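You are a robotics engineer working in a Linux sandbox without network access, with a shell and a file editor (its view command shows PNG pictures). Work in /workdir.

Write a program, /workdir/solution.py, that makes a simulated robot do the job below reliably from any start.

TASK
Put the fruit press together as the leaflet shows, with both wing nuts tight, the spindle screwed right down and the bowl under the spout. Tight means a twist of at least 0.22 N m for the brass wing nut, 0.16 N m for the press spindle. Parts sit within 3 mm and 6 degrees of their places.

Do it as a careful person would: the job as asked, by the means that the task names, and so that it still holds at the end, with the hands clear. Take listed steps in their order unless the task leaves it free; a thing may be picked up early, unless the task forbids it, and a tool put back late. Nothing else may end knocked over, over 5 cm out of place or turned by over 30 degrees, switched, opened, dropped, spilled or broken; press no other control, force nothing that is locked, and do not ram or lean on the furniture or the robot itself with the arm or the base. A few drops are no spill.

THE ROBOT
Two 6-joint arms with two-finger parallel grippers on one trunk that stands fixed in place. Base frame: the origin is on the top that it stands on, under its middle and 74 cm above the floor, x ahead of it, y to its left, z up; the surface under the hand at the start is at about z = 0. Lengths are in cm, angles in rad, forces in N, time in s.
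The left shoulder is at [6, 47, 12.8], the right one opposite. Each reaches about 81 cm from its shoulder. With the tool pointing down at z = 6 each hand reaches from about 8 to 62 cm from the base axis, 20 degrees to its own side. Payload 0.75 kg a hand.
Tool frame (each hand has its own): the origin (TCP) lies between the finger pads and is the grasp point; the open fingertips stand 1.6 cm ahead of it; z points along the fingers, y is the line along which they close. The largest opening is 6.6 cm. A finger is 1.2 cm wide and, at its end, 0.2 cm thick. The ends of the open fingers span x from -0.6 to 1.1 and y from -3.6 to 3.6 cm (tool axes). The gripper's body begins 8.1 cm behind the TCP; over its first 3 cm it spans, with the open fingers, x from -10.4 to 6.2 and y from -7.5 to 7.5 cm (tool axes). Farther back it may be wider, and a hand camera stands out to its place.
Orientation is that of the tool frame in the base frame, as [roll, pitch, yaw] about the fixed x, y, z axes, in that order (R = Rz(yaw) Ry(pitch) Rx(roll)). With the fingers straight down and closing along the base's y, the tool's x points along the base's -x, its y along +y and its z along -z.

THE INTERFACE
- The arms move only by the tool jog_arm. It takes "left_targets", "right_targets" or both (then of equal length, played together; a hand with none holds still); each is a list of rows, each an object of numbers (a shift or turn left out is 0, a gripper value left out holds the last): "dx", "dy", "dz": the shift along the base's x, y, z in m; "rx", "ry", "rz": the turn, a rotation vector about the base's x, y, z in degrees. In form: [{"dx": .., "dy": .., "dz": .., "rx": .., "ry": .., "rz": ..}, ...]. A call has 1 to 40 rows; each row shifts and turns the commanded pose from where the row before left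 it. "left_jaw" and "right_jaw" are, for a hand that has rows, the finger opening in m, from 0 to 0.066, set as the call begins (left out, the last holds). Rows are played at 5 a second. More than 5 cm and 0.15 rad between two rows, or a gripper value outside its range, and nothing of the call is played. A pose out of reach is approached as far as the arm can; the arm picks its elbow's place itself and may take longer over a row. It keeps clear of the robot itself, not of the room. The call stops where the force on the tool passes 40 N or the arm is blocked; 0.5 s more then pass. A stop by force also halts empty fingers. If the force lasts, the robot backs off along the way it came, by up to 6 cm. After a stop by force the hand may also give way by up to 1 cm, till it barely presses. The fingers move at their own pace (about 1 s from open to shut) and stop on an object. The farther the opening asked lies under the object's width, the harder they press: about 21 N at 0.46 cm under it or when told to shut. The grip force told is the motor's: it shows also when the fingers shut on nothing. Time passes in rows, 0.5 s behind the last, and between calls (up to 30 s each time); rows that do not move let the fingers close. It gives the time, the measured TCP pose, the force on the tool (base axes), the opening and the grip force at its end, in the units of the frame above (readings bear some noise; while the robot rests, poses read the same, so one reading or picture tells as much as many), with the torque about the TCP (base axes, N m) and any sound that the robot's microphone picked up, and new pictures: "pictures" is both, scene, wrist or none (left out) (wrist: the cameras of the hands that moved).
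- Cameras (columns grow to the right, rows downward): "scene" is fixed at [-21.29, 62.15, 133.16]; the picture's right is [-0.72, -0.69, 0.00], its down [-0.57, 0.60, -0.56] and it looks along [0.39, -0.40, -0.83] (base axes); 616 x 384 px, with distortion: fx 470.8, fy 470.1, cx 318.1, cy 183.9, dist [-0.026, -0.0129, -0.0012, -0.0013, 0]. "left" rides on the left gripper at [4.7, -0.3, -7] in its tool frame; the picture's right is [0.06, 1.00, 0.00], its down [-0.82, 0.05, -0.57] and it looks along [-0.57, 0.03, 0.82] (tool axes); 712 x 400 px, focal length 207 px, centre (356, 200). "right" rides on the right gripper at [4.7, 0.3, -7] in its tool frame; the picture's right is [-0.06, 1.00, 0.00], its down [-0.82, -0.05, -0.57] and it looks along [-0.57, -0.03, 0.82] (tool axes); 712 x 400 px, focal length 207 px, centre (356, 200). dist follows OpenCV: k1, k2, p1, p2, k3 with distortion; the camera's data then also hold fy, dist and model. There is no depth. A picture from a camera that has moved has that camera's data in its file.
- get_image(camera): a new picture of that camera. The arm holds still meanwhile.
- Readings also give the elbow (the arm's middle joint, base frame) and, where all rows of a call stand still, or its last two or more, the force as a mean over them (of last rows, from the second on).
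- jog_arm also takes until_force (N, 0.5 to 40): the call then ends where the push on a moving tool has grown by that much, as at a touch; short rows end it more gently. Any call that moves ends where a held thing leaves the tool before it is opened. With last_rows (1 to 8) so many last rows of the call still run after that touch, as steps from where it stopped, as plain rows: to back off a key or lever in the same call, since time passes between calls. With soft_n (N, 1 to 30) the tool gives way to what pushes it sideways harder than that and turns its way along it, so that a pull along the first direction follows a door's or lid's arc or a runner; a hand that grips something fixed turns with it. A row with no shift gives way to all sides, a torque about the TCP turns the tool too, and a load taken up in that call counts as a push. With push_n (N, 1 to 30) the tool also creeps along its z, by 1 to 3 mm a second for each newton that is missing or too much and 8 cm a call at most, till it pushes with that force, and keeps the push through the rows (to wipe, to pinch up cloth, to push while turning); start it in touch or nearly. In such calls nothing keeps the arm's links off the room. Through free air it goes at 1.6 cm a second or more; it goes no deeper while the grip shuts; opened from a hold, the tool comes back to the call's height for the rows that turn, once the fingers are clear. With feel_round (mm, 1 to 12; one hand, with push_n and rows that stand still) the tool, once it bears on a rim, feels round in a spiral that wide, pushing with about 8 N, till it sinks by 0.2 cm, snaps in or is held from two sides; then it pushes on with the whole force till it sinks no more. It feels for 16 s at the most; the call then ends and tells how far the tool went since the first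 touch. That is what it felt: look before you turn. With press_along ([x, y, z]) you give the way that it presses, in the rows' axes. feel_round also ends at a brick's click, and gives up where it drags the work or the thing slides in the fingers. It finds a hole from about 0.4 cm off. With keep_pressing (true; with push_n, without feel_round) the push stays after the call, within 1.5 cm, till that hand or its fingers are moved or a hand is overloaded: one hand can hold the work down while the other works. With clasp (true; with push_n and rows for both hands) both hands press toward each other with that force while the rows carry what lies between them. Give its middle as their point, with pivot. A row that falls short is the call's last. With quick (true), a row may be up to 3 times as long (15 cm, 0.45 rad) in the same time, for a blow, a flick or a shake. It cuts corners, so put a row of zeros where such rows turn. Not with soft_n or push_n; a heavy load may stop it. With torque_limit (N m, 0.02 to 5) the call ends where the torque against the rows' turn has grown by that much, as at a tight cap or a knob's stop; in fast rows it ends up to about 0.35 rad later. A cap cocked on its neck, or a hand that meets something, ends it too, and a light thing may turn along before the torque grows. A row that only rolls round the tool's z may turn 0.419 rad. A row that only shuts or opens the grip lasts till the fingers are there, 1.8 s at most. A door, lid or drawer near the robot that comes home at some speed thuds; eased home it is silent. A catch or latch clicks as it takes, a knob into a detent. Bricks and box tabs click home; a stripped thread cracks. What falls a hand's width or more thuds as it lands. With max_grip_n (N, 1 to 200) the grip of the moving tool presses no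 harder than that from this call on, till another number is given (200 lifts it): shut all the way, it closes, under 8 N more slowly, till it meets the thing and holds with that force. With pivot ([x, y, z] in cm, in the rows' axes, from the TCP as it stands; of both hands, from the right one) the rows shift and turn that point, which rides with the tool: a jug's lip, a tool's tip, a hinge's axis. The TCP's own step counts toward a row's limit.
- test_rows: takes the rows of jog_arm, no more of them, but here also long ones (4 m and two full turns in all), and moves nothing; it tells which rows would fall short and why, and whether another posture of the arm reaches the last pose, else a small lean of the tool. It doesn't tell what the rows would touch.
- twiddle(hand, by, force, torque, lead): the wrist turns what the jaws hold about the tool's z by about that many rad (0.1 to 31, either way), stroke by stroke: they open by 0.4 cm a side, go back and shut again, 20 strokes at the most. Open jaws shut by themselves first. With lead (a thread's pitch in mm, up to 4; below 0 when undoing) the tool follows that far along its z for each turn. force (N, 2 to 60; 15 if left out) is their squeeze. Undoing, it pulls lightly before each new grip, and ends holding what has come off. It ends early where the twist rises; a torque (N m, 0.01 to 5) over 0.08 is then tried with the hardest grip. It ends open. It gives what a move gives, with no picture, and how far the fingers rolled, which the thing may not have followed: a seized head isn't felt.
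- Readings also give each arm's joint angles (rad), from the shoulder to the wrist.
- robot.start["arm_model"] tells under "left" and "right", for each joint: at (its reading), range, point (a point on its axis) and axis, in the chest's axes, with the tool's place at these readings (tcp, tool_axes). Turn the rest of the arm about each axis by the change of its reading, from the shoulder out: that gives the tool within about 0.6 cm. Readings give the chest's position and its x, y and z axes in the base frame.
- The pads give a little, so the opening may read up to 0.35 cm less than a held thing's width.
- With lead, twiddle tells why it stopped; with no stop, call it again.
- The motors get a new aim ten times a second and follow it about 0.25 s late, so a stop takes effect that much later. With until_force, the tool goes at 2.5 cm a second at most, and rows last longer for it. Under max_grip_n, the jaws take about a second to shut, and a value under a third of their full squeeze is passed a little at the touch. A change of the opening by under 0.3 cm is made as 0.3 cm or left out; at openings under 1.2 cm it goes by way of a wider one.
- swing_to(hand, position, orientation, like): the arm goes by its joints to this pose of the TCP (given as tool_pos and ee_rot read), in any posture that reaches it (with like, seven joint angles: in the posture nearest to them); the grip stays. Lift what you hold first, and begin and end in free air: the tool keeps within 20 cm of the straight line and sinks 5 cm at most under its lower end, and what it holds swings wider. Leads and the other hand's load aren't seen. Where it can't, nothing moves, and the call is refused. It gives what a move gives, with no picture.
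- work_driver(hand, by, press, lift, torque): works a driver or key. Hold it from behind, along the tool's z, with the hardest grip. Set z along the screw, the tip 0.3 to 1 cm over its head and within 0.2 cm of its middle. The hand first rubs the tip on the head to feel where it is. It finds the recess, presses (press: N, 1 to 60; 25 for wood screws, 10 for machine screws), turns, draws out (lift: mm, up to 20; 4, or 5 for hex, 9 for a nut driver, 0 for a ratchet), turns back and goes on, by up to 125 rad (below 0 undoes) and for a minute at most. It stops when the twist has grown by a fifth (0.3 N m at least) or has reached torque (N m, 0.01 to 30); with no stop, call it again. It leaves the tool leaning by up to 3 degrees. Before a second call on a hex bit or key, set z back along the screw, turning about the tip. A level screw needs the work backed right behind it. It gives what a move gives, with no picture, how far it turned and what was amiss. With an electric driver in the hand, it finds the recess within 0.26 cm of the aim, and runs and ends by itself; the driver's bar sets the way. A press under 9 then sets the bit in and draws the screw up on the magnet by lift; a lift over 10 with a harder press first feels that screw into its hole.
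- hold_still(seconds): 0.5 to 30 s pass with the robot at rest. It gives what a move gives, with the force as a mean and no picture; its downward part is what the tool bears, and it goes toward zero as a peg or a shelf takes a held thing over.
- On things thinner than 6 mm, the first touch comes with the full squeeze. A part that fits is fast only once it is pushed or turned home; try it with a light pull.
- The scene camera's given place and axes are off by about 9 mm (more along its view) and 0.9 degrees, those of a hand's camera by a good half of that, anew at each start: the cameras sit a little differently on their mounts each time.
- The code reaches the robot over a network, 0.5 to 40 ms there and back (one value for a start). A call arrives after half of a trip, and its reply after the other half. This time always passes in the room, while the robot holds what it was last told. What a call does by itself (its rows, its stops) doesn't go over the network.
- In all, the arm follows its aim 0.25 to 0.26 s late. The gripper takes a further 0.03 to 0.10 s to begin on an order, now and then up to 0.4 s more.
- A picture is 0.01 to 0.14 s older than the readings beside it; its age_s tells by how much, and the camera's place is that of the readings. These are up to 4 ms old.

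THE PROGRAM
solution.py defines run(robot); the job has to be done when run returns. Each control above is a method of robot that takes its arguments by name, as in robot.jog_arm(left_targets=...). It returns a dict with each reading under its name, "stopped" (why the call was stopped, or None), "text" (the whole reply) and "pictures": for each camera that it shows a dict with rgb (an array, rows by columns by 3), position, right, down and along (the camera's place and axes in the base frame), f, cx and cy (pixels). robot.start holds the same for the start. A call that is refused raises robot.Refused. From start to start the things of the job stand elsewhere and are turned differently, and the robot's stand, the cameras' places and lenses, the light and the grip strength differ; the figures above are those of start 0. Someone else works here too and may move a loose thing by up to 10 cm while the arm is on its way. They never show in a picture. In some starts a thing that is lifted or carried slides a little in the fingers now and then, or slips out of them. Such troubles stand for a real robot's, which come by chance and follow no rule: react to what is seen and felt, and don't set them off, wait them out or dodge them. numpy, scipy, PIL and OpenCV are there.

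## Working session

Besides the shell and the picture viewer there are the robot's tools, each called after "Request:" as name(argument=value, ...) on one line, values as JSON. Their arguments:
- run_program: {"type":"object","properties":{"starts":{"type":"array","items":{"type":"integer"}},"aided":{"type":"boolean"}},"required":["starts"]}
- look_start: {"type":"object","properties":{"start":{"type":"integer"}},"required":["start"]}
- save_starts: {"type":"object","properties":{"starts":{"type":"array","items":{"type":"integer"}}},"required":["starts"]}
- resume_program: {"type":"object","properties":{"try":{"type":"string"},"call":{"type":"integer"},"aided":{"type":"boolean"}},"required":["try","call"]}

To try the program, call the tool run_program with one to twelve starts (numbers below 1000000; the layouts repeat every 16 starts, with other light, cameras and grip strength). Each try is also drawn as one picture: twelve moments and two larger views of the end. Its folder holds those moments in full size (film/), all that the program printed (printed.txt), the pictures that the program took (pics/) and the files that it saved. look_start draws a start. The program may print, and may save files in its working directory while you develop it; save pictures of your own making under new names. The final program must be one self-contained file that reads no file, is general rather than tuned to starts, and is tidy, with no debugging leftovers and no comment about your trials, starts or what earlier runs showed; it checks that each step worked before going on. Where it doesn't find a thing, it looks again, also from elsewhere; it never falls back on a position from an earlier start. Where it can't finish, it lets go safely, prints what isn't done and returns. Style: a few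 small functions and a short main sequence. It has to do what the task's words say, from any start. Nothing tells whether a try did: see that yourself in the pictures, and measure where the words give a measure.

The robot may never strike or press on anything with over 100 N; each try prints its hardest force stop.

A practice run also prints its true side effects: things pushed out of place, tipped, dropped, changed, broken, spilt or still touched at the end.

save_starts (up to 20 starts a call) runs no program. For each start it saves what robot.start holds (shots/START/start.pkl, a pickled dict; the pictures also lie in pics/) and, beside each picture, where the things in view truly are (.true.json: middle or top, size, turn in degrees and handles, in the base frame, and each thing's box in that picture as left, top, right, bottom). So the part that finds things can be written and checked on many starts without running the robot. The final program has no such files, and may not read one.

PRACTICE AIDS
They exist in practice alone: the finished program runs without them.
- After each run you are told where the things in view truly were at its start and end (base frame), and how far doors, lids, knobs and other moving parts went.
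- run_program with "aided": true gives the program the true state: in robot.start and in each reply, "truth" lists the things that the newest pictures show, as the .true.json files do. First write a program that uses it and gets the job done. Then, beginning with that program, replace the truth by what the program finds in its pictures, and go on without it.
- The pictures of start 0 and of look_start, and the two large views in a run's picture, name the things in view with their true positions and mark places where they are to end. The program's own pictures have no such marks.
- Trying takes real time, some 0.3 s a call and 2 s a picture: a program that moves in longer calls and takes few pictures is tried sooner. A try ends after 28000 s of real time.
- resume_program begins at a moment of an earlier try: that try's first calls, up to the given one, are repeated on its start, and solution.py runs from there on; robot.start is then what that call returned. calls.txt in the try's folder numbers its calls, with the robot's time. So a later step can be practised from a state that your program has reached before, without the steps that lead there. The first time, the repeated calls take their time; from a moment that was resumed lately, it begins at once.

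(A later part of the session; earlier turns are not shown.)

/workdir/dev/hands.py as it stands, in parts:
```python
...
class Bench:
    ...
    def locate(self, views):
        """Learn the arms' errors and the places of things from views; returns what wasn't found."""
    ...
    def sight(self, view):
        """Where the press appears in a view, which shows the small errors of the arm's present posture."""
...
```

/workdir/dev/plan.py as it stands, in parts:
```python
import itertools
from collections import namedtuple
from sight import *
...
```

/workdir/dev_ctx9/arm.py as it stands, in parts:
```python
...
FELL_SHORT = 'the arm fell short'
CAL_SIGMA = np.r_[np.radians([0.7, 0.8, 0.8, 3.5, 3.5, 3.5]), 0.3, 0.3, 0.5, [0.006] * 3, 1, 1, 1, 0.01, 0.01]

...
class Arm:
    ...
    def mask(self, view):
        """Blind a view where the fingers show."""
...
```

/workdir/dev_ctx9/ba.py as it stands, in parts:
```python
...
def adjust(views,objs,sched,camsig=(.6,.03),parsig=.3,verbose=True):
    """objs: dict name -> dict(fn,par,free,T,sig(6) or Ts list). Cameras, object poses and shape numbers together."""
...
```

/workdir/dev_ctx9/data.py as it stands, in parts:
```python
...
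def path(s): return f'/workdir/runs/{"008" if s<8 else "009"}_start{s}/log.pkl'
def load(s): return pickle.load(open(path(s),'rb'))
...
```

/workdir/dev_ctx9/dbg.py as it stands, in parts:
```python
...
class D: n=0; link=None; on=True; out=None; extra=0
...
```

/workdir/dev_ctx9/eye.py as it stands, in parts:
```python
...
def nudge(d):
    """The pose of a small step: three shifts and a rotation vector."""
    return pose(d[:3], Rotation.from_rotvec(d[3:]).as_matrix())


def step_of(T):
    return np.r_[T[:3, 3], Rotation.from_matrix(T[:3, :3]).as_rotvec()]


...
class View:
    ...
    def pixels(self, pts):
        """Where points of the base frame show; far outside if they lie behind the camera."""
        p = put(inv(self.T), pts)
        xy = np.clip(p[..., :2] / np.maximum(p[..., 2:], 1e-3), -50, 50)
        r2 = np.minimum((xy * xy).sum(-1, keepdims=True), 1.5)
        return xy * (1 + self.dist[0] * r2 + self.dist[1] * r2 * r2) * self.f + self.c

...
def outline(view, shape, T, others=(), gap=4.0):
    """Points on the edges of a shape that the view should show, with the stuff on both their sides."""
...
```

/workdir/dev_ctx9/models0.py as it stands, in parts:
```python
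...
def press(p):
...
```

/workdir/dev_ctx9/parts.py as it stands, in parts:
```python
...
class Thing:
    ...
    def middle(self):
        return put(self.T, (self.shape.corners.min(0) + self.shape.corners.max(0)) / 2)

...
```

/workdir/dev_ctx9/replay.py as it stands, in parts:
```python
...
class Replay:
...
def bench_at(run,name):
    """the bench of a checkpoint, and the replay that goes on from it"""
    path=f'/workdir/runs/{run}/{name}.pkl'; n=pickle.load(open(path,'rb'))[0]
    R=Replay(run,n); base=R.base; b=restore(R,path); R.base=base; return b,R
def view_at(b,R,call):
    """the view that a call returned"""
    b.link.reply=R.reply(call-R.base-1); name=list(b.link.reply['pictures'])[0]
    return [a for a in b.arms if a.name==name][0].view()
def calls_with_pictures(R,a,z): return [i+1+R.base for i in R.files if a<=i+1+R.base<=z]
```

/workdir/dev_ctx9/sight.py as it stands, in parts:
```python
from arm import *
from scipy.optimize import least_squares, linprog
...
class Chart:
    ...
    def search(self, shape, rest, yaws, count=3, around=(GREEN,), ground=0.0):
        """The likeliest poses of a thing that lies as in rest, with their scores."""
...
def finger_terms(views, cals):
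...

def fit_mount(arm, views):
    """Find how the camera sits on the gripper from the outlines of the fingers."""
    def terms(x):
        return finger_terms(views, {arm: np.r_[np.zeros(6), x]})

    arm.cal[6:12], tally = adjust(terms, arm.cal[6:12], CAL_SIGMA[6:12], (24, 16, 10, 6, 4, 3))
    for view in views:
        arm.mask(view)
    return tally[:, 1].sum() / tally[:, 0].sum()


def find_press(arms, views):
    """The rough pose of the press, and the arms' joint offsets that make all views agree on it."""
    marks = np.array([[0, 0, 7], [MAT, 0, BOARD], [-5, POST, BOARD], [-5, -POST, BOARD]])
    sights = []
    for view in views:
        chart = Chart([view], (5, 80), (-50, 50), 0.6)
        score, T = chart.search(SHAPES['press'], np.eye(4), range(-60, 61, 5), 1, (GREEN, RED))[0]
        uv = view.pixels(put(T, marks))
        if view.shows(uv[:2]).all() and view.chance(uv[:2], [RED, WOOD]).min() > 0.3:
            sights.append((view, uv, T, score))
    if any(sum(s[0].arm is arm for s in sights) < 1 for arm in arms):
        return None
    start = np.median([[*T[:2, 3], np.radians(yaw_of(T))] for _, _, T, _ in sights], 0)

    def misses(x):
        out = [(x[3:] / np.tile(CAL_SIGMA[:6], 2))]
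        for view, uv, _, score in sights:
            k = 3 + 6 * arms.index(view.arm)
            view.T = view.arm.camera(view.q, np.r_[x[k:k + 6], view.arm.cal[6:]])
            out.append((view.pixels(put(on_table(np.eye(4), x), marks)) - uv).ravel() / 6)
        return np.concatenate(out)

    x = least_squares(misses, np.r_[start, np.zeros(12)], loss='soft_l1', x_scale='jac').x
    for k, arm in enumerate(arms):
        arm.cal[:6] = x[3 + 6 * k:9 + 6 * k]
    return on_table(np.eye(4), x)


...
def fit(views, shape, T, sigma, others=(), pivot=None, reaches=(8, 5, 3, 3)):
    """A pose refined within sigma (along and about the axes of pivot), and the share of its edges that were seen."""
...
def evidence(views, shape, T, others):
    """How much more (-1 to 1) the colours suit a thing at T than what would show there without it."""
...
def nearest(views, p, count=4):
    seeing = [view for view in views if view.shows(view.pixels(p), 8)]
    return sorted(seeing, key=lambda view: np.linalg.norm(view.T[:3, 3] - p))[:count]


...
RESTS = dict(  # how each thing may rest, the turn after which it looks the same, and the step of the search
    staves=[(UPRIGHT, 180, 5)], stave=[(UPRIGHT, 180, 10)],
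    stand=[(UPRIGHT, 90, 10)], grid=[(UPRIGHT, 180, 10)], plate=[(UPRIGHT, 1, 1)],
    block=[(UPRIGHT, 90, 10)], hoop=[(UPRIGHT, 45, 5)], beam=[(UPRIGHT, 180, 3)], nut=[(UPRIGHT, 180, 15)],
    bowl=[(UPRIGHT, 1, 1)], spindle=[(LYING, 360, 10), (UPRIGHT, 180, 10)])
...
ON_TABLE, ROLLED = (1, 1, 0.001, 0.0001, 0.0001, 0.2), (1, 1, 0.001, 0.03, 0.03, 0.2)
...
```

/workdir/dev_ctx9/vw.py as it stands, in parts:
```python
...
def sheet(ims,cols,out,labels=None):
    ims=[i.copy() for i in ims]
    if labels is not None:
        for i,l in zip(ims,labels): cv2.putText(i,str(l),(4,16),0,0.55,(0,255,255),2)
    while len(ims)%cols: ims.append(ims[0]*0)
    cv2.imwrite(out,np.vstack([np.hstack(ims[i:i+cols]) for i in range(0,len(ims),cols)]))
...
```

View /workdir/v/a.png

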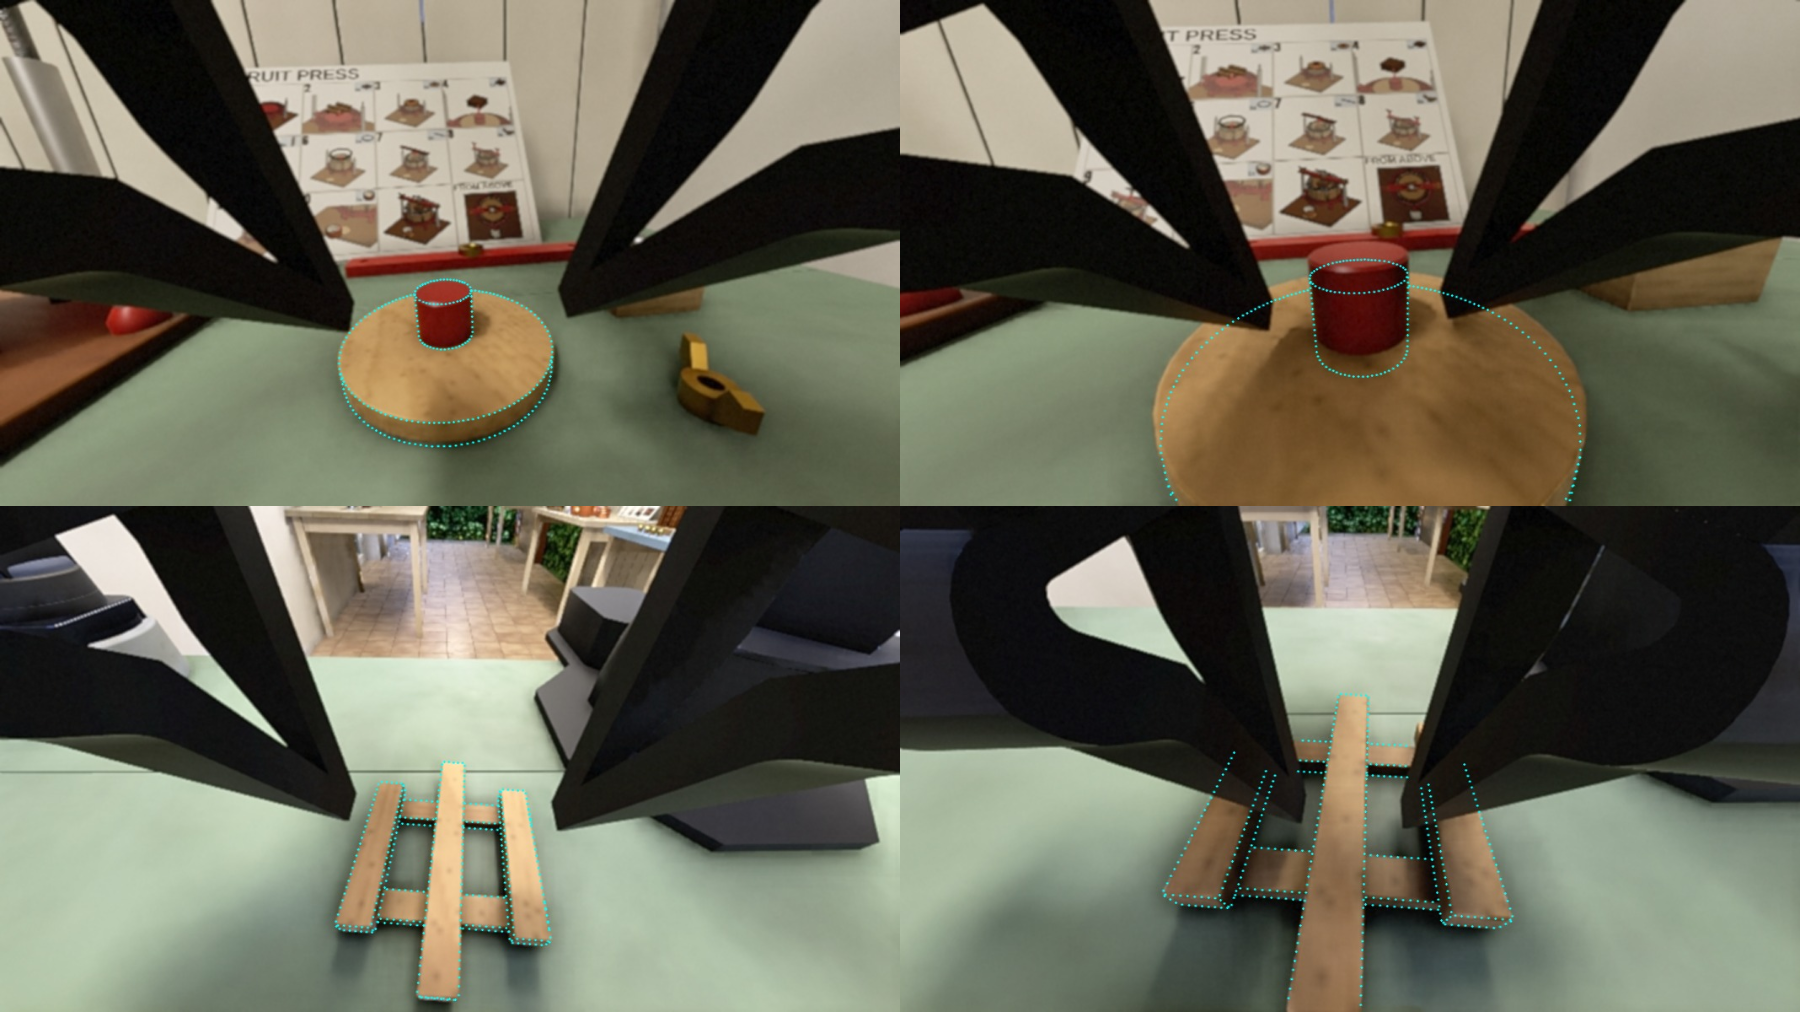

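```bash
cd /workdir/dev; cat > q6.py <<'E'
import sys,pickle,numpy as np
np.set_printoptions(precision=2,suppress=True,linewidth=200)
base,log=pickle.load(open(f'/workdir/runs/{sys.argv[1]}/log.pkl','rb'))
for i in range(int(sys.argv[2]),int(sys.argv[3])+1):
    c,kw,r=log[i-1-base]; a='left' if 'left_targets' in kw else 'right'; R=kw[a+'_targets']
    s=np.array([[x.get(k,0) for k in ('dx','dy','dz','rx','ry','rz')] for x in R]).sum(0)*[100,100,100,1,1,1]
    print(i,a[0],len(R),s.round(1),{k:(round(v,3) if isinstance(v,float) else v) for k,v in kw.items() if 'targets' not in k},'->',r[a+'_tool_pos'],r[a+'_force'],r[a+'_gripper_width'],(r['stopped'] or '')[:40], [ (t['centre'],t['tilt']) for t in r.get('truth') or [] if sys.argv[4:] and sys.argv[4] in t['name']][:2])
E
python q6.py 041_start46 19 27 grid; python - <<'E'
import sys; sys.path.insert(0,'/workdir/dev')
from replay import *
for run in ('041_start46','041_start19','041_start20')[:2]:
    b,R=bench_at(run,'surveyed')
    for a in b.arms: print(run,a.name,np.degrees(a.cal[:6]).round(1),a.cal[6:9],np.degrees(a.cal[9:12]).round(1),a.cal[12:15],np.degrees(a.cal[15:]))
    print(b.press.T[:3,3])
E
```

```text
19 l 28 [  -7.2  -20.6  -22.9  -15.6    3.7 -180.5] {'left_jaw': 0.066} -> [16.6, 28.61, 7.63] [0.1, 0.0, 1.3] 6.61  [([16.3, 28.8, 0.8], 0)]
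20 l 1 [0 0 0 0 0 0] {'pictures': 'wrist'} -> [16.59, 28.62, 7.62] [0.9, 0.4, 1.1] 6.61  [([16.3, 28.8, 0.8], 0)]
21 l 10 [-0.3  0.2 -4.8 -0.3 -0.9  1. ] {'left_jaw': 0.032} -> [16.38, 28.92, 2.71] [1.1, -1.2, 1.0] 3.19  [([16.3, 28.8, 0.8], 0)]
22 l 1 [0 0 0 0 0 0] {'pictures': 'wrist'} -> [16.37, 28.93, 2.7] [0.7, -0.2, 1.0] 3.19  [([16.3, 28.8, 0.8], 0)]
23 l 3 [-0.  -0.2 -0.  -0.1 -0.2  0.7] {} -> [16.34, 28.7, 2.65] [0.2, -0.2, 1.0] 3.19  [([16.3, 28.8, 0.8], 0)]
24 l 7 [-0.3  0.1 -2.2  0.4 -0.1 -0.3] {} -> [16.23, 28.68, 1.92] [-0.6, 0.0, 6.3] 3.12 stopped in row 6 (left hand): the force  [([16.3, 28.8, 0.8], 0)]
25 l 22 [-10.4   1.4  24.2  16.4  -0.2 140.5] {'left_jaw': 0.066} -> [6.05, 30.04, 25.91] [0.1, -0.3, -1.7] 3.69  [([6.8, 29.7, 24.9], 8)]
26 l 1 [0 0 0 0 0 0] {'pictures': 'wrist'} -> [6.05, 30.03, 25.92] [1.3, 0.0, -2.4] 3.69  [([6.8, 29.7, 24.9], 8)]
27 l 9 [ 14.4   7.3  -1.3  -3.4  -2.  -40.3] {'left_jaw': 0.066} -> [20.26, 37.09, 25.13] [1.6, -0.7, 1.2] 3.69  [([20.7, 37.5, 24.1], 9)]
041_start46 left [-0.6  0.4  0.1  3.7 -0.3  1.4] [-0.02 -1.16  2.72] [ 0.1  0.1 -0.3] [-0.49  0.16  2.55] [1.21 0.56]
041_start46 right [ 0.1 -0.3  0.4  2.6 -1.3 -5.5] [-0.61  0.48 -0.06] [ 0.5 -0.2 -0.2] [ 0.73 -0.22  0.28] [-0.25  0.03]
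[41.21 10.73  0.  ]
041_start19 left [-0.2 -0.1  0.2  2.3  0.7  2.5] [-0.63 -0.43 -0.8 ] [ 1.  -0.1 -0.4] [-0.31  0.41  0.05] [ 0.13 -0.45]
041_start19 right [-0.1  0.8 -0.7  2.7 -0.1  2. ] [ 0.11 -1.23  3.03] [0.5 0.7 0.5] [ 0.38 -0.38  2.81] [0.73 0.36]
[40.76 10.87  0.  ]
```

```bash
cd /workdir/dev; cat > q7.py <<'E'
from replay import *
import dbg,vw
def survey_views(run,n=14):
    R=Replay(run); b=Bench(R); D.link=b.link; D.on=False; views=[]
    for c in calls_with_pictures(R,1,60)[:n]: views.append(view_at(b,R,c))
    return b,views
if __name__=='__main__':
  ims=[]
  for run,k in (('041_start46',0),('041_start19',1)):
    b,views=survey_views(run); arm=b.arms[k]; V=[v for v in views if v.arm is arm][:4]
    print(fit_mount(arm,V),arm.cal[6:9],np.degrees(arm.cal[9:12]))
    for cal in (np.zeros(17),arm.cal):
        v,T,sh,_,_=finger_terms(V[1:2],{arm:cal})[0]; v.T=T; L=outline(v,sh,np.eye(4))
        im=vw.big(vw.up(np.clip(v.rgb,0,255),.6),1.3)
        for u,w in (v.size-.5-L['uv'])*1.3-.5: cv2.circle(im,(int(u*4),int(w*4)),4,(255,255,0),-1,cv2.LINE_AA,2)
        ims.append(im)
  cv2.imwrite('/workdir/v/a.png',np.vstack([np.hstack(ims[:2]),np.hstack(ims[2:])]))
E
python q7.py; python - <<'E'
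import sys; sys.path.insert(0,'/workdir/dev')
from replay import *
for d in sorted(glob.glob('/workdir/runs/0[34][1679]_*')):
    if not os.path.exists(d+'/surveyed.pkl'): continue
    try: b=pickle.load(open(d+'/surveyed.pkl','rb'))[1]
    except Exception as e: continue
    print(d[-11:],*[f'{a.cal[6:9]} {a.cal[12:15]} |' for a in b.arms])
E
```

```text
0.40918239756392955 [-0.02 -1.25  2.77] [-0.79  0.24 -0.15]
0.3992214750683174 [ 0.2  -1.3   3.08] [-0.53  0.08  0.8 ]
031_start10 [-0.2  -0.33  0.09] [ 0.66 -0.16 -0.03] | [0.15 0.1  0.08] [-0.63  0.16 -0.32] |
/031_start6 [-0.43  0.56  0.38] [-0.13  0.09  0.09] | [ 0.66 -0.21  0.08] [ 0.18 -0.13 -0.09] |
/031_start7 [-0.13  0.1  -1.4 ] [-0.62  0.11 -0.1 ] | [ 0.49 -0.07 -0.29] [ 0.67 -0.14  0.33] |
/031_start8 [-0.63  0.27 -0.76] [ 0.19 -0.01  0.05] | [ 0.09  0.08 -0.54] [-0.11 -0.02 -0.16] |
/031_start9 [-0.45  0.1   0.53] [-0.29  0.23  0.02] | [ 0.29 -0.09  0.36] [ 0.37 -0.28 -0.03] |
037_start11 [ 0.4  -0.08 -1.07] [ 0.72  0.03 -0.18] | [-0.21 -0.19 -0.38] [-0.62  0.    0.29] |
037_start12 [0.26 0.1  0.  ] [-0.07  0.23  0.06] | [ 0.17  0.15 -0.56] [ 0.14 -0.19  0.17] |
037_start13 [-0.66  0.15  0.17] [0.56 0.07 0.26] | [ 0.12  0.39 -0.06] [-0.21 -0.08 -0.14] |
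037_start14 [-0.07 -0.4   1.01] [-0.5   0.03 -0.04] | [ 0.23 -0.02  0.53] [ 0.53 -0.11  0.21] |
037_start15 [-0.36  0.21  0.4 ] [-0.18  0.12  0.18] | [ 0.1  -0.01 -0.34] [ 0.21 -0.11 -0.09] |
039_start16 [ 0.22 -0.24 -0.08] [-0.46  0.12  0.15] | [-0.73  0.41 -0.02] [ 0.5  -0.08  0.04] |
039_start17 [-0.01  0.21  0.96] [-0.73 -0.03 -0.04] | [-0.26 -0.33 -0.4 ] [ 0.71 -0.01  0.09] |
039_start18 [-0.07  0.43  0.14] [ 0.07 -0.15  0.18] | [-0.05  0.12 -0.06] [-0.05  0.17 -0.12] |
039_start21 [-0.28 -0.23 -0.09] [-0.43 -0.03  0.24] | [ 0.18  0.09 -1.14] [0.46 0.03 0.24] |
039_start25 [-0.27  0.35  0.08] [-0.29  0.22  0.02] | [-0.11 -0.3  -0.51] [ 0.39 -0.28  0.02] |
039_start26 [-0.67  0.37 -0.01] [ 0.62 -0.21  0.  ] | [-0.03  0.05  0.93] [-0.59  0.2  -0.09] |
039_start27 [ 0.54 -0.28  0.66] [ 0.73  0.1  -0.1 ] | [-0.09 -0.25  0.42] [-0.68  0.02  0.4 ] |
039_start28 [-0.35  0.18  0.64] [-0.07  0.24  0.12] | [0.29 0.14 0.52] [ 0.16 -0.18  0.21] |
039_start29 [ 0.4   0.19 -0.83] [ 0.42 -0.    0.14] | [ 0.07 -0.38  0.05] [-0.45 -0.1  -0.11] |
039_start30 [-0.06  0.1  -0.08] [-0.53  0.05 -0.13] | [0.33 0.28 0.33] [ 0.56 -0.08  0.19] |
039_start31 [0.18 0.26 0.11] [-0.29  0.11  0.09] | [-0.3   0.36  0.75] [ 0.23 -0.09 -0.59] |
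041_start16 [ 0.21 -0.24 -0.08] [-0.46  0.08  0.11] | [-0.72  0.42 -0.02] [ 0.48 -0.03  0.03] |
041_start17 [0.   0.21 0.96] [-0.74 -0.02 -0.03] | [-0.27 -0.33 -0.41] [ 0.73 -0.03  0.04] |
041_start19 [-0.63 -0.43 -0.8 ] [-0.31  0.41  0.05] | [ 0.11 -1.23  3.03] [ 0.38 -0.38  2.81] |
041_start22 [-0.21  0.02 -1.  ] [-0.23  0.05 -0.05] | [ 0.05 -0.09  0.37] [ 0.25 -0.07 -0.1 ] |
041_start23 [ 0.04 -0.51  0.33] [-0.61  0.03  0.32] | [ 0.15 -0.01 -0.7 ] [ 0.76 -0.06  0.34] |
041_start24 [-0.05  0.31 -0.07] [0.15 0.04 0.15] | [-0.34  0.31  0.35] [-0.14 -0.03 -0.17] |
041_start41 [-0.39 -0.48  0.29] [-0.37  0.28 -0.07] | [ 0.13  0.38 -0.01] [ 0.36 -0.2   0.08] |
041_start42 [ 0.05 -0.13 -0.29] [ 0.56 -0.21  0.11] | [ 0.07  0.27 -0.22] [-0.57  0.19 -0.01] |
041_start43 [-0.05 -0.07 -1.89] [0.75 0.1  0.05] | [ 0.14  0.29 -0.47] [-0.65 -0.03  0.34] |
041_start46 [-0.02 -1.16  2.72] [-0.49  0.16  2.55] | [-0.61  0.48 -0.06] [ 0.73 -0.22  0.28] |
041_start47 [ 0.19 -0.14 -0.84] [-0.21  0.16  0.19] | [ 0.12 -0.43  0.61] [ 0.26 -0.13 -0.23] |
```

View /workdir/v/a.png

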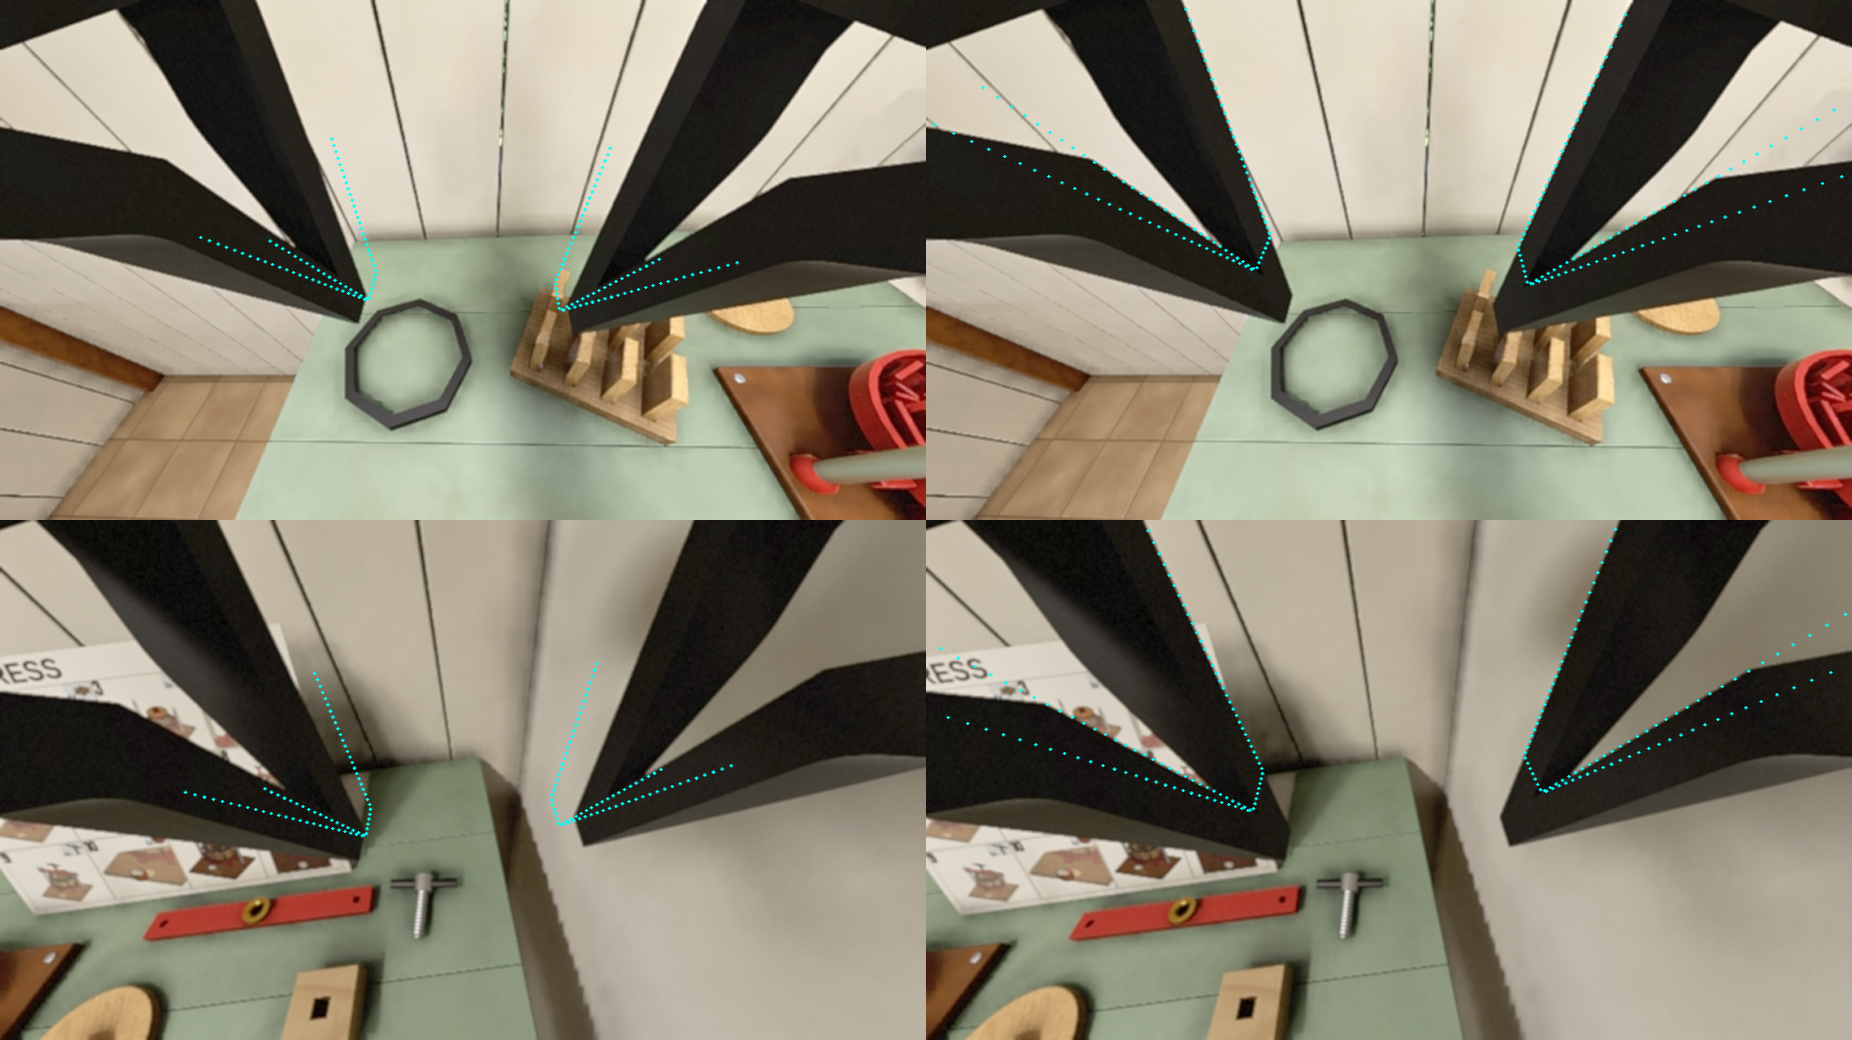

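```bash
cd /workdir/dev; python - <<'E'
s=open('sight.py').read()
old=s[s.index('def fit_mount('):s.index('def find_press(')]
new='''def fit_mount(arm, views):
    """Find how the camera sits on the gripper from the outlines of the fingers, starting from many guesses."""
    def attempt(shift, views, reaches):
        x, tally = adjust(lambda x: finger_terms(views, {arm: np.r_[np.zeros(6), x]}), shift, CAL_SIGMA[6:12], reaches)
        return x, tally[:, 1].sum() / tally[:, 0].sum() - 0.003 * ((x / CAL_SIGMA[6:12]) ** 2).sum()

    guesses = itertools.product((-0.6, 0, 0.6), (-0.5, 0, 0.5), (-1, 0, 1), [0], [0], [0])
    x, _ = max((attempt(guess, views[:2], (12, 8, 5, 3)) for guess in guesses), key=lambda found: found[1])
    arm.cal[6:12], merit = attempt(x, views, (6, 4, 3))
    for view in views:
        arm.mask(view)
    return merit  # dev


'''
s=s.replace(old,new).replace('from arm import *','import itertools\nfrom arm import *')
open('sight.py','w').write(s)
s=open('arm.py').read()
s=s.replace("0.3, 0.3, 0.5, [0.006] * 3","0.35, 0.35, 0.7, [0.006] * 3")
open('arm.py','w').write(s)
E
cat > q8.py <<'E'
from q7 import *
import time,sys
rng=np.random.default_rng(int(sys.argv[1]))
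for run in sys.argv[2:]:
    b,views=survey_views(run)
    for arm in b.arms:
        V=[v for v in views if v.arm is arm][:4]; t=time.time(); m=fit_mount(arm,V); dt=time.time()-t
        true=arm.mount@nudge(arm.cal[6:12]); c=arm.cal[6:9].copy(); errs=[]
        for k in range(3):
            e=rng.normal(size=6)*np.r_[.35,.35,.7,[.006]*3]*1.6; arm.mount=true@inv(nudge(e)); arm.cal[:]=0; fit_mount(arm,V)
            errs.append(np.linalg.norm(step_of(inv(true)@arm.mount@nudge(arm.cal[6:12]))[:3]))
            if errs[-1]>.4: print('   BAD',e[:3],arm.cal[6:9])
        print(run,arm.name,round(m,2),c,'%.1fs'%dt,np.array(errs),flush=True)
E
(OMP_NUM_THREADS=1 python q8.py 1 041_start{46,19,20,43,16,17} > /tmp/a.txt 2>&1 & OMP_NUM_THREADS=1 python q8.py 2 041_start{22,23,24,41,42,47} > /tmp/b.txt 2>&1; wait); cat /tmp/a.txt /tmp/b.txt
```

```text
041_start46 left 0.59 [0.07 0.43 1.11] 0.3s [0.03 0.01 0.01]
   BAD [-1.52 -1.06 -0.2 ] [-0.91 -1.28  0.44]
   BAD [ 1.19 -0.62 -0.42] [ 0.93 -0.39 -1.06]
041_start46 right 0.64 [-0.56  0.42 -0.07] 0.3s [0.06 0.91 0.72]
041_start19 left 0.58 [-0.69 -0.47 -0.79] 0.3s [0.09 0.03 0.02]
041_start19 right 0.55 [0.22 0.36 1.45] 0.3s [0.05 0.01 0.01]
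041_start20 left 0.62 [-0.65 -0.12  0.42] 0.3s [0.03 0.08 0.01]
041_start20 right 0.61 [0.41 0.41 0.23] 0.3s [0.03 0.01 0.02]
   BAD [ 0.85 -0.85 -2.76] [ 0.48 -1.01 -0.34]
041_start43 left 0.64 [-0.15 -0.08 -1.89] 0.3s [0.07 0.1  2.46]
041_start43 right 0.65 [ 0.16  0.24 -0.45] 0.3s [0.01 0.01 0.03]
041_start16 left 0.61 [ 0.2  -0.25 -0.09] 0.3s [0.03 0.07 0.01]
041_start16 right 0.6 [-0.72  0.39 -0.02] 0.3s [0.09 0.03 0.05]
041_start17 left 0.6 [-0.04  0.18  0.96] 0.3s [0.03 0.01 0.02]
041_start17 right 0.61 [-0.21 -0.33 -0.4 ] 0.3s [0.04 0.03 0.02]
041_start22 left 0.65 [-0.27 -0.01 -0.99] 0.3s [0.07 0.02 0.02]
   BAD [-0.57  0.44  2.3 ] [-0.41  0.58  1.86]
041_start22 right 0.62 [ 0.09 -0.12  0.4 ] 0.3s [0.01 0.49 0.01]
041_start23 left 0.6 [ 0.02 -0.54  0.34] 0.3s [0.   0.02 0.01]
041_start23 right 0.61 [ 0.21 -0.05 -0.68] 0.3s [0.03 0.07 0.13]
041_start24 left 0.62 [-0.06  0.29 -0.07] 0.3s [0.05 0.   0.01]
041_start24 right 0.61 [-0.29  0.27  0.36] 0.3s [0.01 0.04 0.03]
041_start41 left 0.6 [-0.44 -0.47  0.29] 0.3s [0.01 0.02 0.04]
041_start41 right 0.6 [ 0.1   0.35 -0.  ] 0.3s [0.04 0.1  0.02]
041_start42 left 0.61 [ 0.04 -0.14 -0.24] 0.3s [0.06 0.03 0.11]
041_start42 right 0.62 [ 0.08  0.24 -0.22] 0.3s [0.02 0.03 0.03]
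041_start47 left 0.63 [ 0.08 -0.18 -0.83] 0.3s [0.04 0.04 0.01]
041_start47 right 0.63 [ 0.14 -0.45  0.61] 0.3s [0.02 0.03 0.01]
```

```bash
cd /workdir/dev; python - <<'E'
s=open('sight.py').read()
s=s.replace("guesses = itertools.product((-0.6, 0, 0.6), (-0.5, 0, 0.5), (-1, 0, 1), [0], [0], [0])",
"guesses = np.array(list(itertools.product(*[range(-3, 4, 2)] * 3, [0], [0], [0]))) * CAL_SIGMA[6:12]")
s=s.replace("- 0.003 * ((x / CAL_SIGMA[6:12]) ** 2).sum()","- 0.001 * ((x / CAL_SIGMA[6:12]) ** 2).sum()")
s=s.replace("range(-3, 4, 2)","(-3, -1.5, 0, 1.5, 3)").replace("np.array(list(itertools.product(*[(-3, -1.5, 0, 1.5, 3)] * 3, [0], [0], [0]))) * CAL_SIGMA[6:12]","[np.r_[s, 0, 0, 0] * CAL_SIGMA[6:12] for s in itertools.product((-3, -1.5, 0, 1.5, 3), repeat=3)]")
open('sight.py','w').write(s)
E
(OMP_NUM_THREADS=1 python q8.py 1 041_start{46,19,20,43,16,17} > /tmp/a.txt 2>&1 & OMP_NUM_THREADS=1 python q8.py 2 041_start{22,23,24,41,42,47} > /tmp/b.txt 2>&1; wait); cat /tmp/a.txt /tmp/b.txt | cut -c1-100; cat q1.py
```

```text
041_start46 left 0.61 [0.07 0.43 1.11] 1.5s [0.03 0.01 0.01]
   BAD [-1.52 -1.06 -0.2 ] [-1.31 -0.94 -0.6 ]
041_start46 right 0.65 [-0.56  0.42 -0.07] 1.5s [0.06 0.47 0.04]
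041_start19 left 0.61 [-0.69 -0.47 -0.79] 1.6s [0.09 0.03 0.02]
041_start19 right 0.57 [0.22 0.36 1.45] 1.6s [0.05 0.01 0.02]
041_start20 left 0.63 [-0.65 -0.12  0.42] 1.6s [0.03 0.08 0.01]
041_start20 right 0.62 [0.41 0.41 0.23] 1.5s [0.03 0.01 0.02]
041_start43 left 0.66 [-0.15 -0.08 -1.89] 1.6s [0.07 0.1  0.11]
041_start43 right 0.65 [ 0.16  0.24 -0.45] 1.6s [0.01 0.01 0.03]
041_start16 left 0.62 [ 0.2  -0.25 -0.09] 1.6s [0.03 0.07 0.01]
041_start16 right 0.63 [-0.72  0.39 -0.02] 1.6s [0.09 0.03 0.05]
041_start17 left 0.61 [-0.04  0.18  0.96] 1.6s [0.03 0.01 0.03]
041_start17 right 0.61 [-0.21 -0.33 -0.4 ] 1.5s [0.04 0.03 0.02]
041_start22 left 0.67 [-0.27 -0.01 -0.99] 1.4s [0.07 0.02 0.02]
041_start22 right 0.62 [ 0.09 -0.12  0.4 ] 1.5s [0.01 0.05 0.01]
041_start23 left 0.61 [ 0.02 -0.54  0.34] 1.6s [0.   0.02 0.01]
041_start23 right 0.62 [ 0.21 -0.05 -0.68] 1.6s [0.03 0.07 0.13]
041_start24 left 0.63 [-0.06  0.29 -0.07] 1.7s [0.05 0.   0.01]
041_start24 right 0.62 [-0.29  0.27  0.36] 1.6s [0.01 0.04 0.03]
041_start41 left 0.61 [-0.44 -0.47  0.29] 1.6s [0.01 0.02 0.04]
041_start41 right 0.61 [ 0.1   0.35 -0.  ] 1.7s [0.04 0.1  0.02]
041_start42 left 0.62 [ 0.04 -0.14 -0.24] 1.6s [0.06 0.02 0.11]
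041_start42 right 0.63 [ 0.08  0.24 -0.22] 1.6s [0.02 0.03 0.03]
041_start47 left 0.64 [ 0.08 -0.18 -0.83] 1.5s [0.04 0.04 0.01]
041_start47 right 0.63 [ 0.14 -0.45  0.61] 1.5s [0.02 0.03 0.01]
from replay import *
import sight,hands
os.chdir('/tmp')
R=Replay('039_start19'); b=Bench(R); D.link=b.link
f0=sight.find; kept={}
def find(kind,chart,known,*a,**k):
    t=f0(kind,chart,known,*a,**k); print(kind,t and t.middle)
    if kind=='nut':
        kept['chart']=chart
        for score,T in chart.search(SHAPES['nut'],UPRIGHT,range(0,180,15),6):
            T2,s=fit(nearest(chart.views,T[:3,3]),SHAPES['nut'],T,ON_TABLE,[k.body for k in known]); print('    %.2f %.2f'%(score,s),T2[:2,3])
    return t
hands.find=find
try: b.survey()
except Mishap as m: print(m)
ch=kept['chart']
ims=[]
for p in ([31.6,-32.4,1],[18.7,-34.2,1]):
    for v in nearest(ch.views,np.array(p,float)):
        u,w=np.rint(v.pixels(np.array(p,float))).astype(int)
        im=np.pad(np.dstack([v.rgb,v.stuff[...,BRASS]]),((40,40),(40,40),(0,0)))[w:w+80,u:u+80]
        ims.append(np.vstack([vw.big(vw.up(np.clip(im[...,:3],0,255)),2),vw.big(vw.up(im[...,[3,3,3]],1),2)]))
vw.sheet(ims,8,'/workdir/v/a.png')
```

```bash
cd /workdir/dev; cat > q9.py <<'E'
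from q7 import *
import sight,hands,time
for run in sys.argv[1:]:
    b,views=survey_views(run); t=time.time(); miss=b.locate(views); print(run,'missing',miss,'%.0fs'%(time.time()-t))
    for a in b.arms: print('  ',a.name,np.degrees(a.cal[:6]).round(1),a.cal[6:9],np.degrees(a.cal[9:12]).round(1),a.cal[12:15],np.degrees(a.cal[15:]))
    print('  ',[(t.kind,*t.middle[:2].round(1).tolist()) for t in b.things])
    if miss:
        tr=[t for c,kw,r in b.link.robot.all[:20] for t in r.get('truth') or [] if 'spindle' in t['name']]; print(tr[:1])
        p=np.array(tr[0]['centre']); ims=[]
        for v in nearest(views,p,6):
            u,w=np.rint(v.pixels(p)).astype(int); im=np.pad(v.rgb,((60,60),(60,60),(0,0)))[w:w+120,u:u+120]
            ims.append(vw.big(vw.up(np.clip(im,0,255)),2.5))
        vw.sheet(ims,6,'/workdir/v/a.png')
E
sed -i 's/^from replay import \*/from replay import *\nimport sys/' q7.py; python q9.py 041_start19 041_start46 041_start20
```

```text
041_start19 missing [] 17s
   left [-0.1 -0.1  0.1  2.3  0.7  2.5] [-0.63 -0.43 -0.8 ] [ 1.  -0.1 -0.4] [-0.34  0.22  0.02] [ 0.14 -0.45]
   right [-0.1  0.2 -0.4  2.9  0.1  1.8] [0.18 0.41 1.44] [0.2 0.4 0.5] [ 0.44 -0.21  0.21] [-0.1  -0.16]
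   [('press', 37.5, 10.6), ('staves', 44.7, 36.9), ('stand', 42.0, -35.9), ('grid', 22.0, 41.9), ('plate', 39.9, -12.7), ('block', 21.6, -20.0), ('hoop', 57.8, 60.8), ('beam', 52.1, -24.9), ('nut', 19.1, -33.9), ('nut', 32.0, -31.9), ('bowl', 23.5, -10.9), ('spindle', 50.7, -45.1), ('leaflet', 65.1, -13.6)]
041_start46 missing [] 18s
   left [-0.4  0.3 -0.4  3.6  0.2  0.9] [0.08 0.47 1.11] [-0.3 -0.4  0.5] [-0.46  0.03 -0.05] [ 0.31 -0.13]
   right [-0.  -0.3  0.3  2.6 -1.1 -5.5] [-0.61  0.47 -0.06] [ 0.4 -0.2 -0.2] [ 0.67 -0.03  0.16] [-0.08  0.03]
   [('press', 38.0, 10.7), ('staves', 52.6, 38.7), ('stand', 41.5, -37.3), ('grid', 16.3, 29.2), ('plate', 61.3, 16.0), ('block', 15.2, -33.1), ('hoop', 52.2, 62.2), ('beam', 49.1, -25.6), ('nut', 40.2, -51.6), ('nut', 26.2, -18.9), ('bowl', 15.4, -12.0), ('spindle', 38.3, -33.4), ('leaflet', 65.4, -27.6)]
041_start20 missing ['spindle'] 20s
   left [-0.6 -0.4  0.3  3.3  0.6 -1.7] [-0.65 -0.11  0.41] [-0.5  0.2 -0.2] [-0.05 -0.11 -0.03] [-0.07  0.01]
   right [ 0.5  0.2 -0.6 -0.5 -0.1  2.2] [0.4  0.47 0.22] [-0. -0. -0.] [ 0.09  0.1  -0.03] [ 0.16 -0.12]
   [('press', 37.8, 0.3), ('staves', 49.8, 26.0), ('stand', 41.8, -46.2), ('grid', 30.1, 25.9), ('plate', 36.0, -26.8), ('block', 16.8, -13.1), ('hoop', 50.9, 48.3), ('beam', 51.2, -33.0), ('nut', 29.9, -39.4), ('nut', 34.6, -41.1), ('bowl', 20.0, -29.2)]
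[]Traceback (most recent call last):
  File "/workdir/dev/q9.py", line 9, in <module>
    p=np.array(tr[0]['centre']); ims=[]
               ~~^^^
IndexError: list index out of range
```

```bash
cd /workdir/dev; python - <<'E'
import pickle,glob,cv2,numpy as np
base,log=pickle.load(open('/workdir/runs/041_start20/log.pkl','rb'))
print({(t['name'],tuple(t['centre']),t['yaw'],t['tilt']) for c,kw,r in log for t in r.get('truth') or [] if 'spindle' in t['name'] or 'screw' in t['name']})
F=sorted(glob.glob('/workdir/runs/041_start20/pics/*_right.png')); print(F)
ims=[cv2.imread(f) for f in (F[1],F[2],F[3],F[12])]
cv2.imwrite('/workdir/v/a.png',np.vstack([np.hstack(ims[:2]),np.hstack(ims[2:])]))
E
```

```text
{('screw holder', (41.5, -46.5, 1.5), -90.0, 0), ('press spindle', (25.6, -54.4, 1.1), 55.0, 90)}
['/workdir/runs/041_start20/pics/000_right.png', '/workdir/runs/041_start20/pics/015_right.png', '/workdir/runs/041_start20/pics/017_right.png', '/workdir/runs/041_start20/pics/018_right.png', '/workdir/runs/041_start20/pics/019_right.png', '/workdir/runs/041_start20/pics/021_right.png', '/workdir/runs/041_start20/pics/022_right.png', '/workdir/runs/041_start20/pics/024_right.png', '/workdir/runs/041_start20/pics/044_right.png', '/workdir/runs/041_start20/pics/045_right.png', '/workdir/runs/041_start20/pics/047_right.png', '/workdir/runs/041_start20/pics/048_right.png', '/workdir/runs/041_start20/pics/049_right.png', '/workdir/runs/041_start20/pics/051_right.png', '/workdir/runs/041_start20/pics/052_right.png', '/workdir/runs/041_start20/pics/054_right.png']
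```

View /workdir/v/a.png

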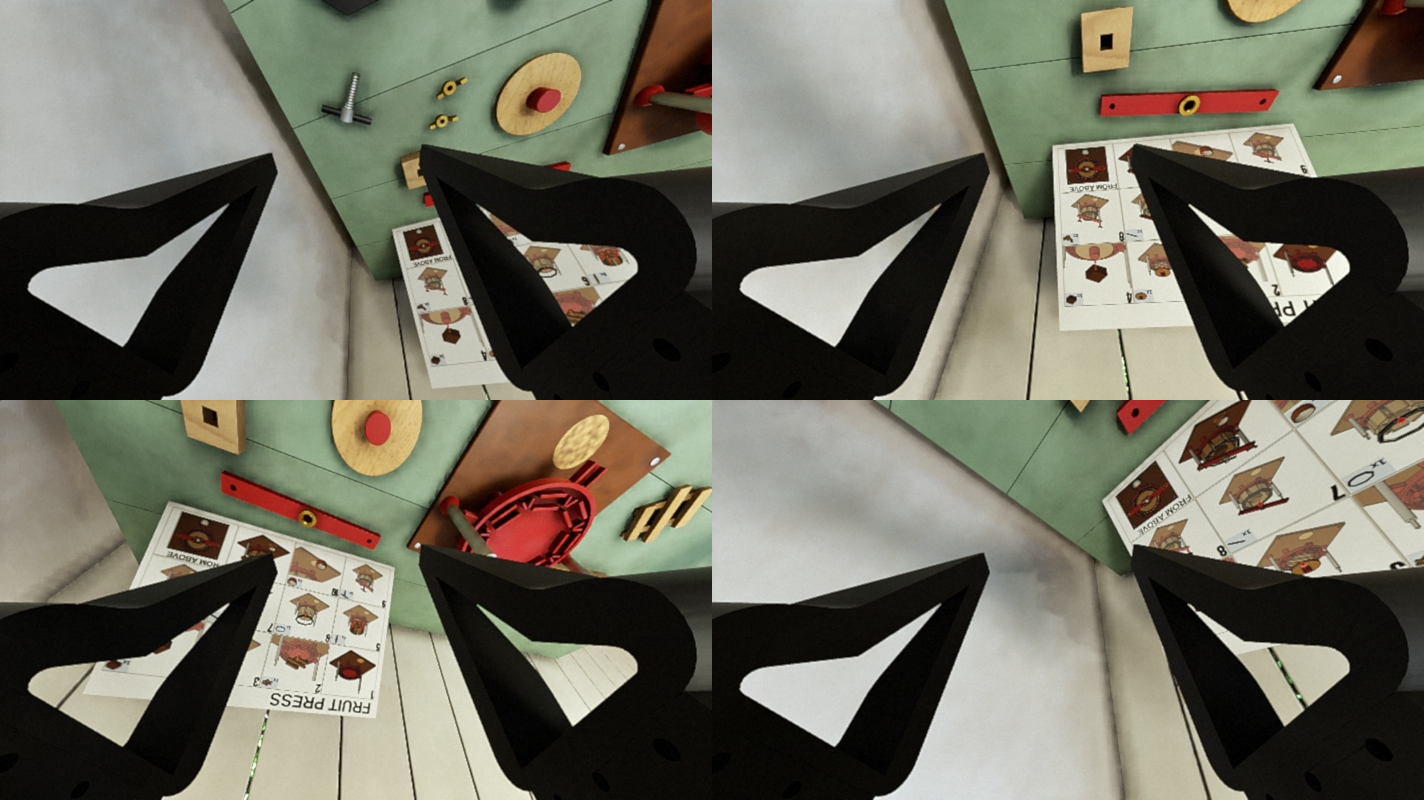

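```bash
cd /workdir/dev; cat > q10.py <<'E'
from q7 import *
import sight,hands
f0=sight.find
def find(kind,chart,known,*a,**k):
    t=f0(kind,chart,known,*a,**k)
    if kind==sys.argv[1]:
        print(kind,t and t.middle); others=[k.body for k in known]
        for rest,period,step in RESTS[kind]:
          for score,T in chart.search(SHAPES[kind],rest,range(0,period,step),4,(GREEN,WOOD)):
            V=nearest(chart.views,Thing(kind,T).middle); T2,s=fit(V,SHAPES[kind],T,ROLLED,others)
            print('    score %.2f support %.2f evid %.2f'%(score,s,evidence(V,SHAPES[kind],T2,others)),Thing(kind,T2).middle,len(V))
    return t
hands.find=find
for run in sys.argv[2:]:
    b,views=survey_views(run); print(run,b.locate(views),b.extent)
E
python q10.py spindle 041_start20
```

```text
spindle None
    score 0.68 support 0.62 evid -0.07 [ 26.37 -54.07   1.14] 3
    score 0.66 support 0.21 evid -0.05 [3.49 1.6  1.07] 3
    score 0.60 support 0.24 evid -0.11 [ 3.47 -2.45  1.09] 4
    score 0.58 support 0.21 evid -0.06 [1.67 3.95 1.09] 3
    score 0.73 support 0.21 evid 0.48 [1.23 0.52 3.6 ] 4
    score 0.64 support 0.22 evid 0.15 [ 70.83 -59.23   3.6 ] 4
    score 0.60 support 0.28 evid 0.37 [ 2.62 -2.13  3.6 ] 4
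    score 0.60 support 0.21 evid 0.18 [ 0.25 -5.82  3.6 ] 4
spindle None
    score 0.71 support 0.62 evid -0.01 [ 26.07 -54.27   1.13] 3
    score 0.66 support 0.19 evid 0.06 [3.2  1.16 1.11] 3
    score 0.61 support 0.22 evid -0.00 [1.77 3.29 1.07] 3
    score 0.59 support 0.20 evid -0.08 [ 3.67 -1.8   1.08] 4
    score 0.72 support 0.22 evid 0.47 [0.73 1.07 3.6 ] 4
    score 0.66 support 0.25 evid 0.40 [ 2.23 -2.01  3.6 ] 4
    score 0.63 support 0.24 evid 0.03 [ 69.58 -59.19   3.6 ] 4
    score 0.61 support 0.24 evid 0.14 [ 0.2  -5.89  3.6 ] 4
041_start20 ['spindle'] [[ -5.8  77. ]
 [-65.6  66.4]]
```

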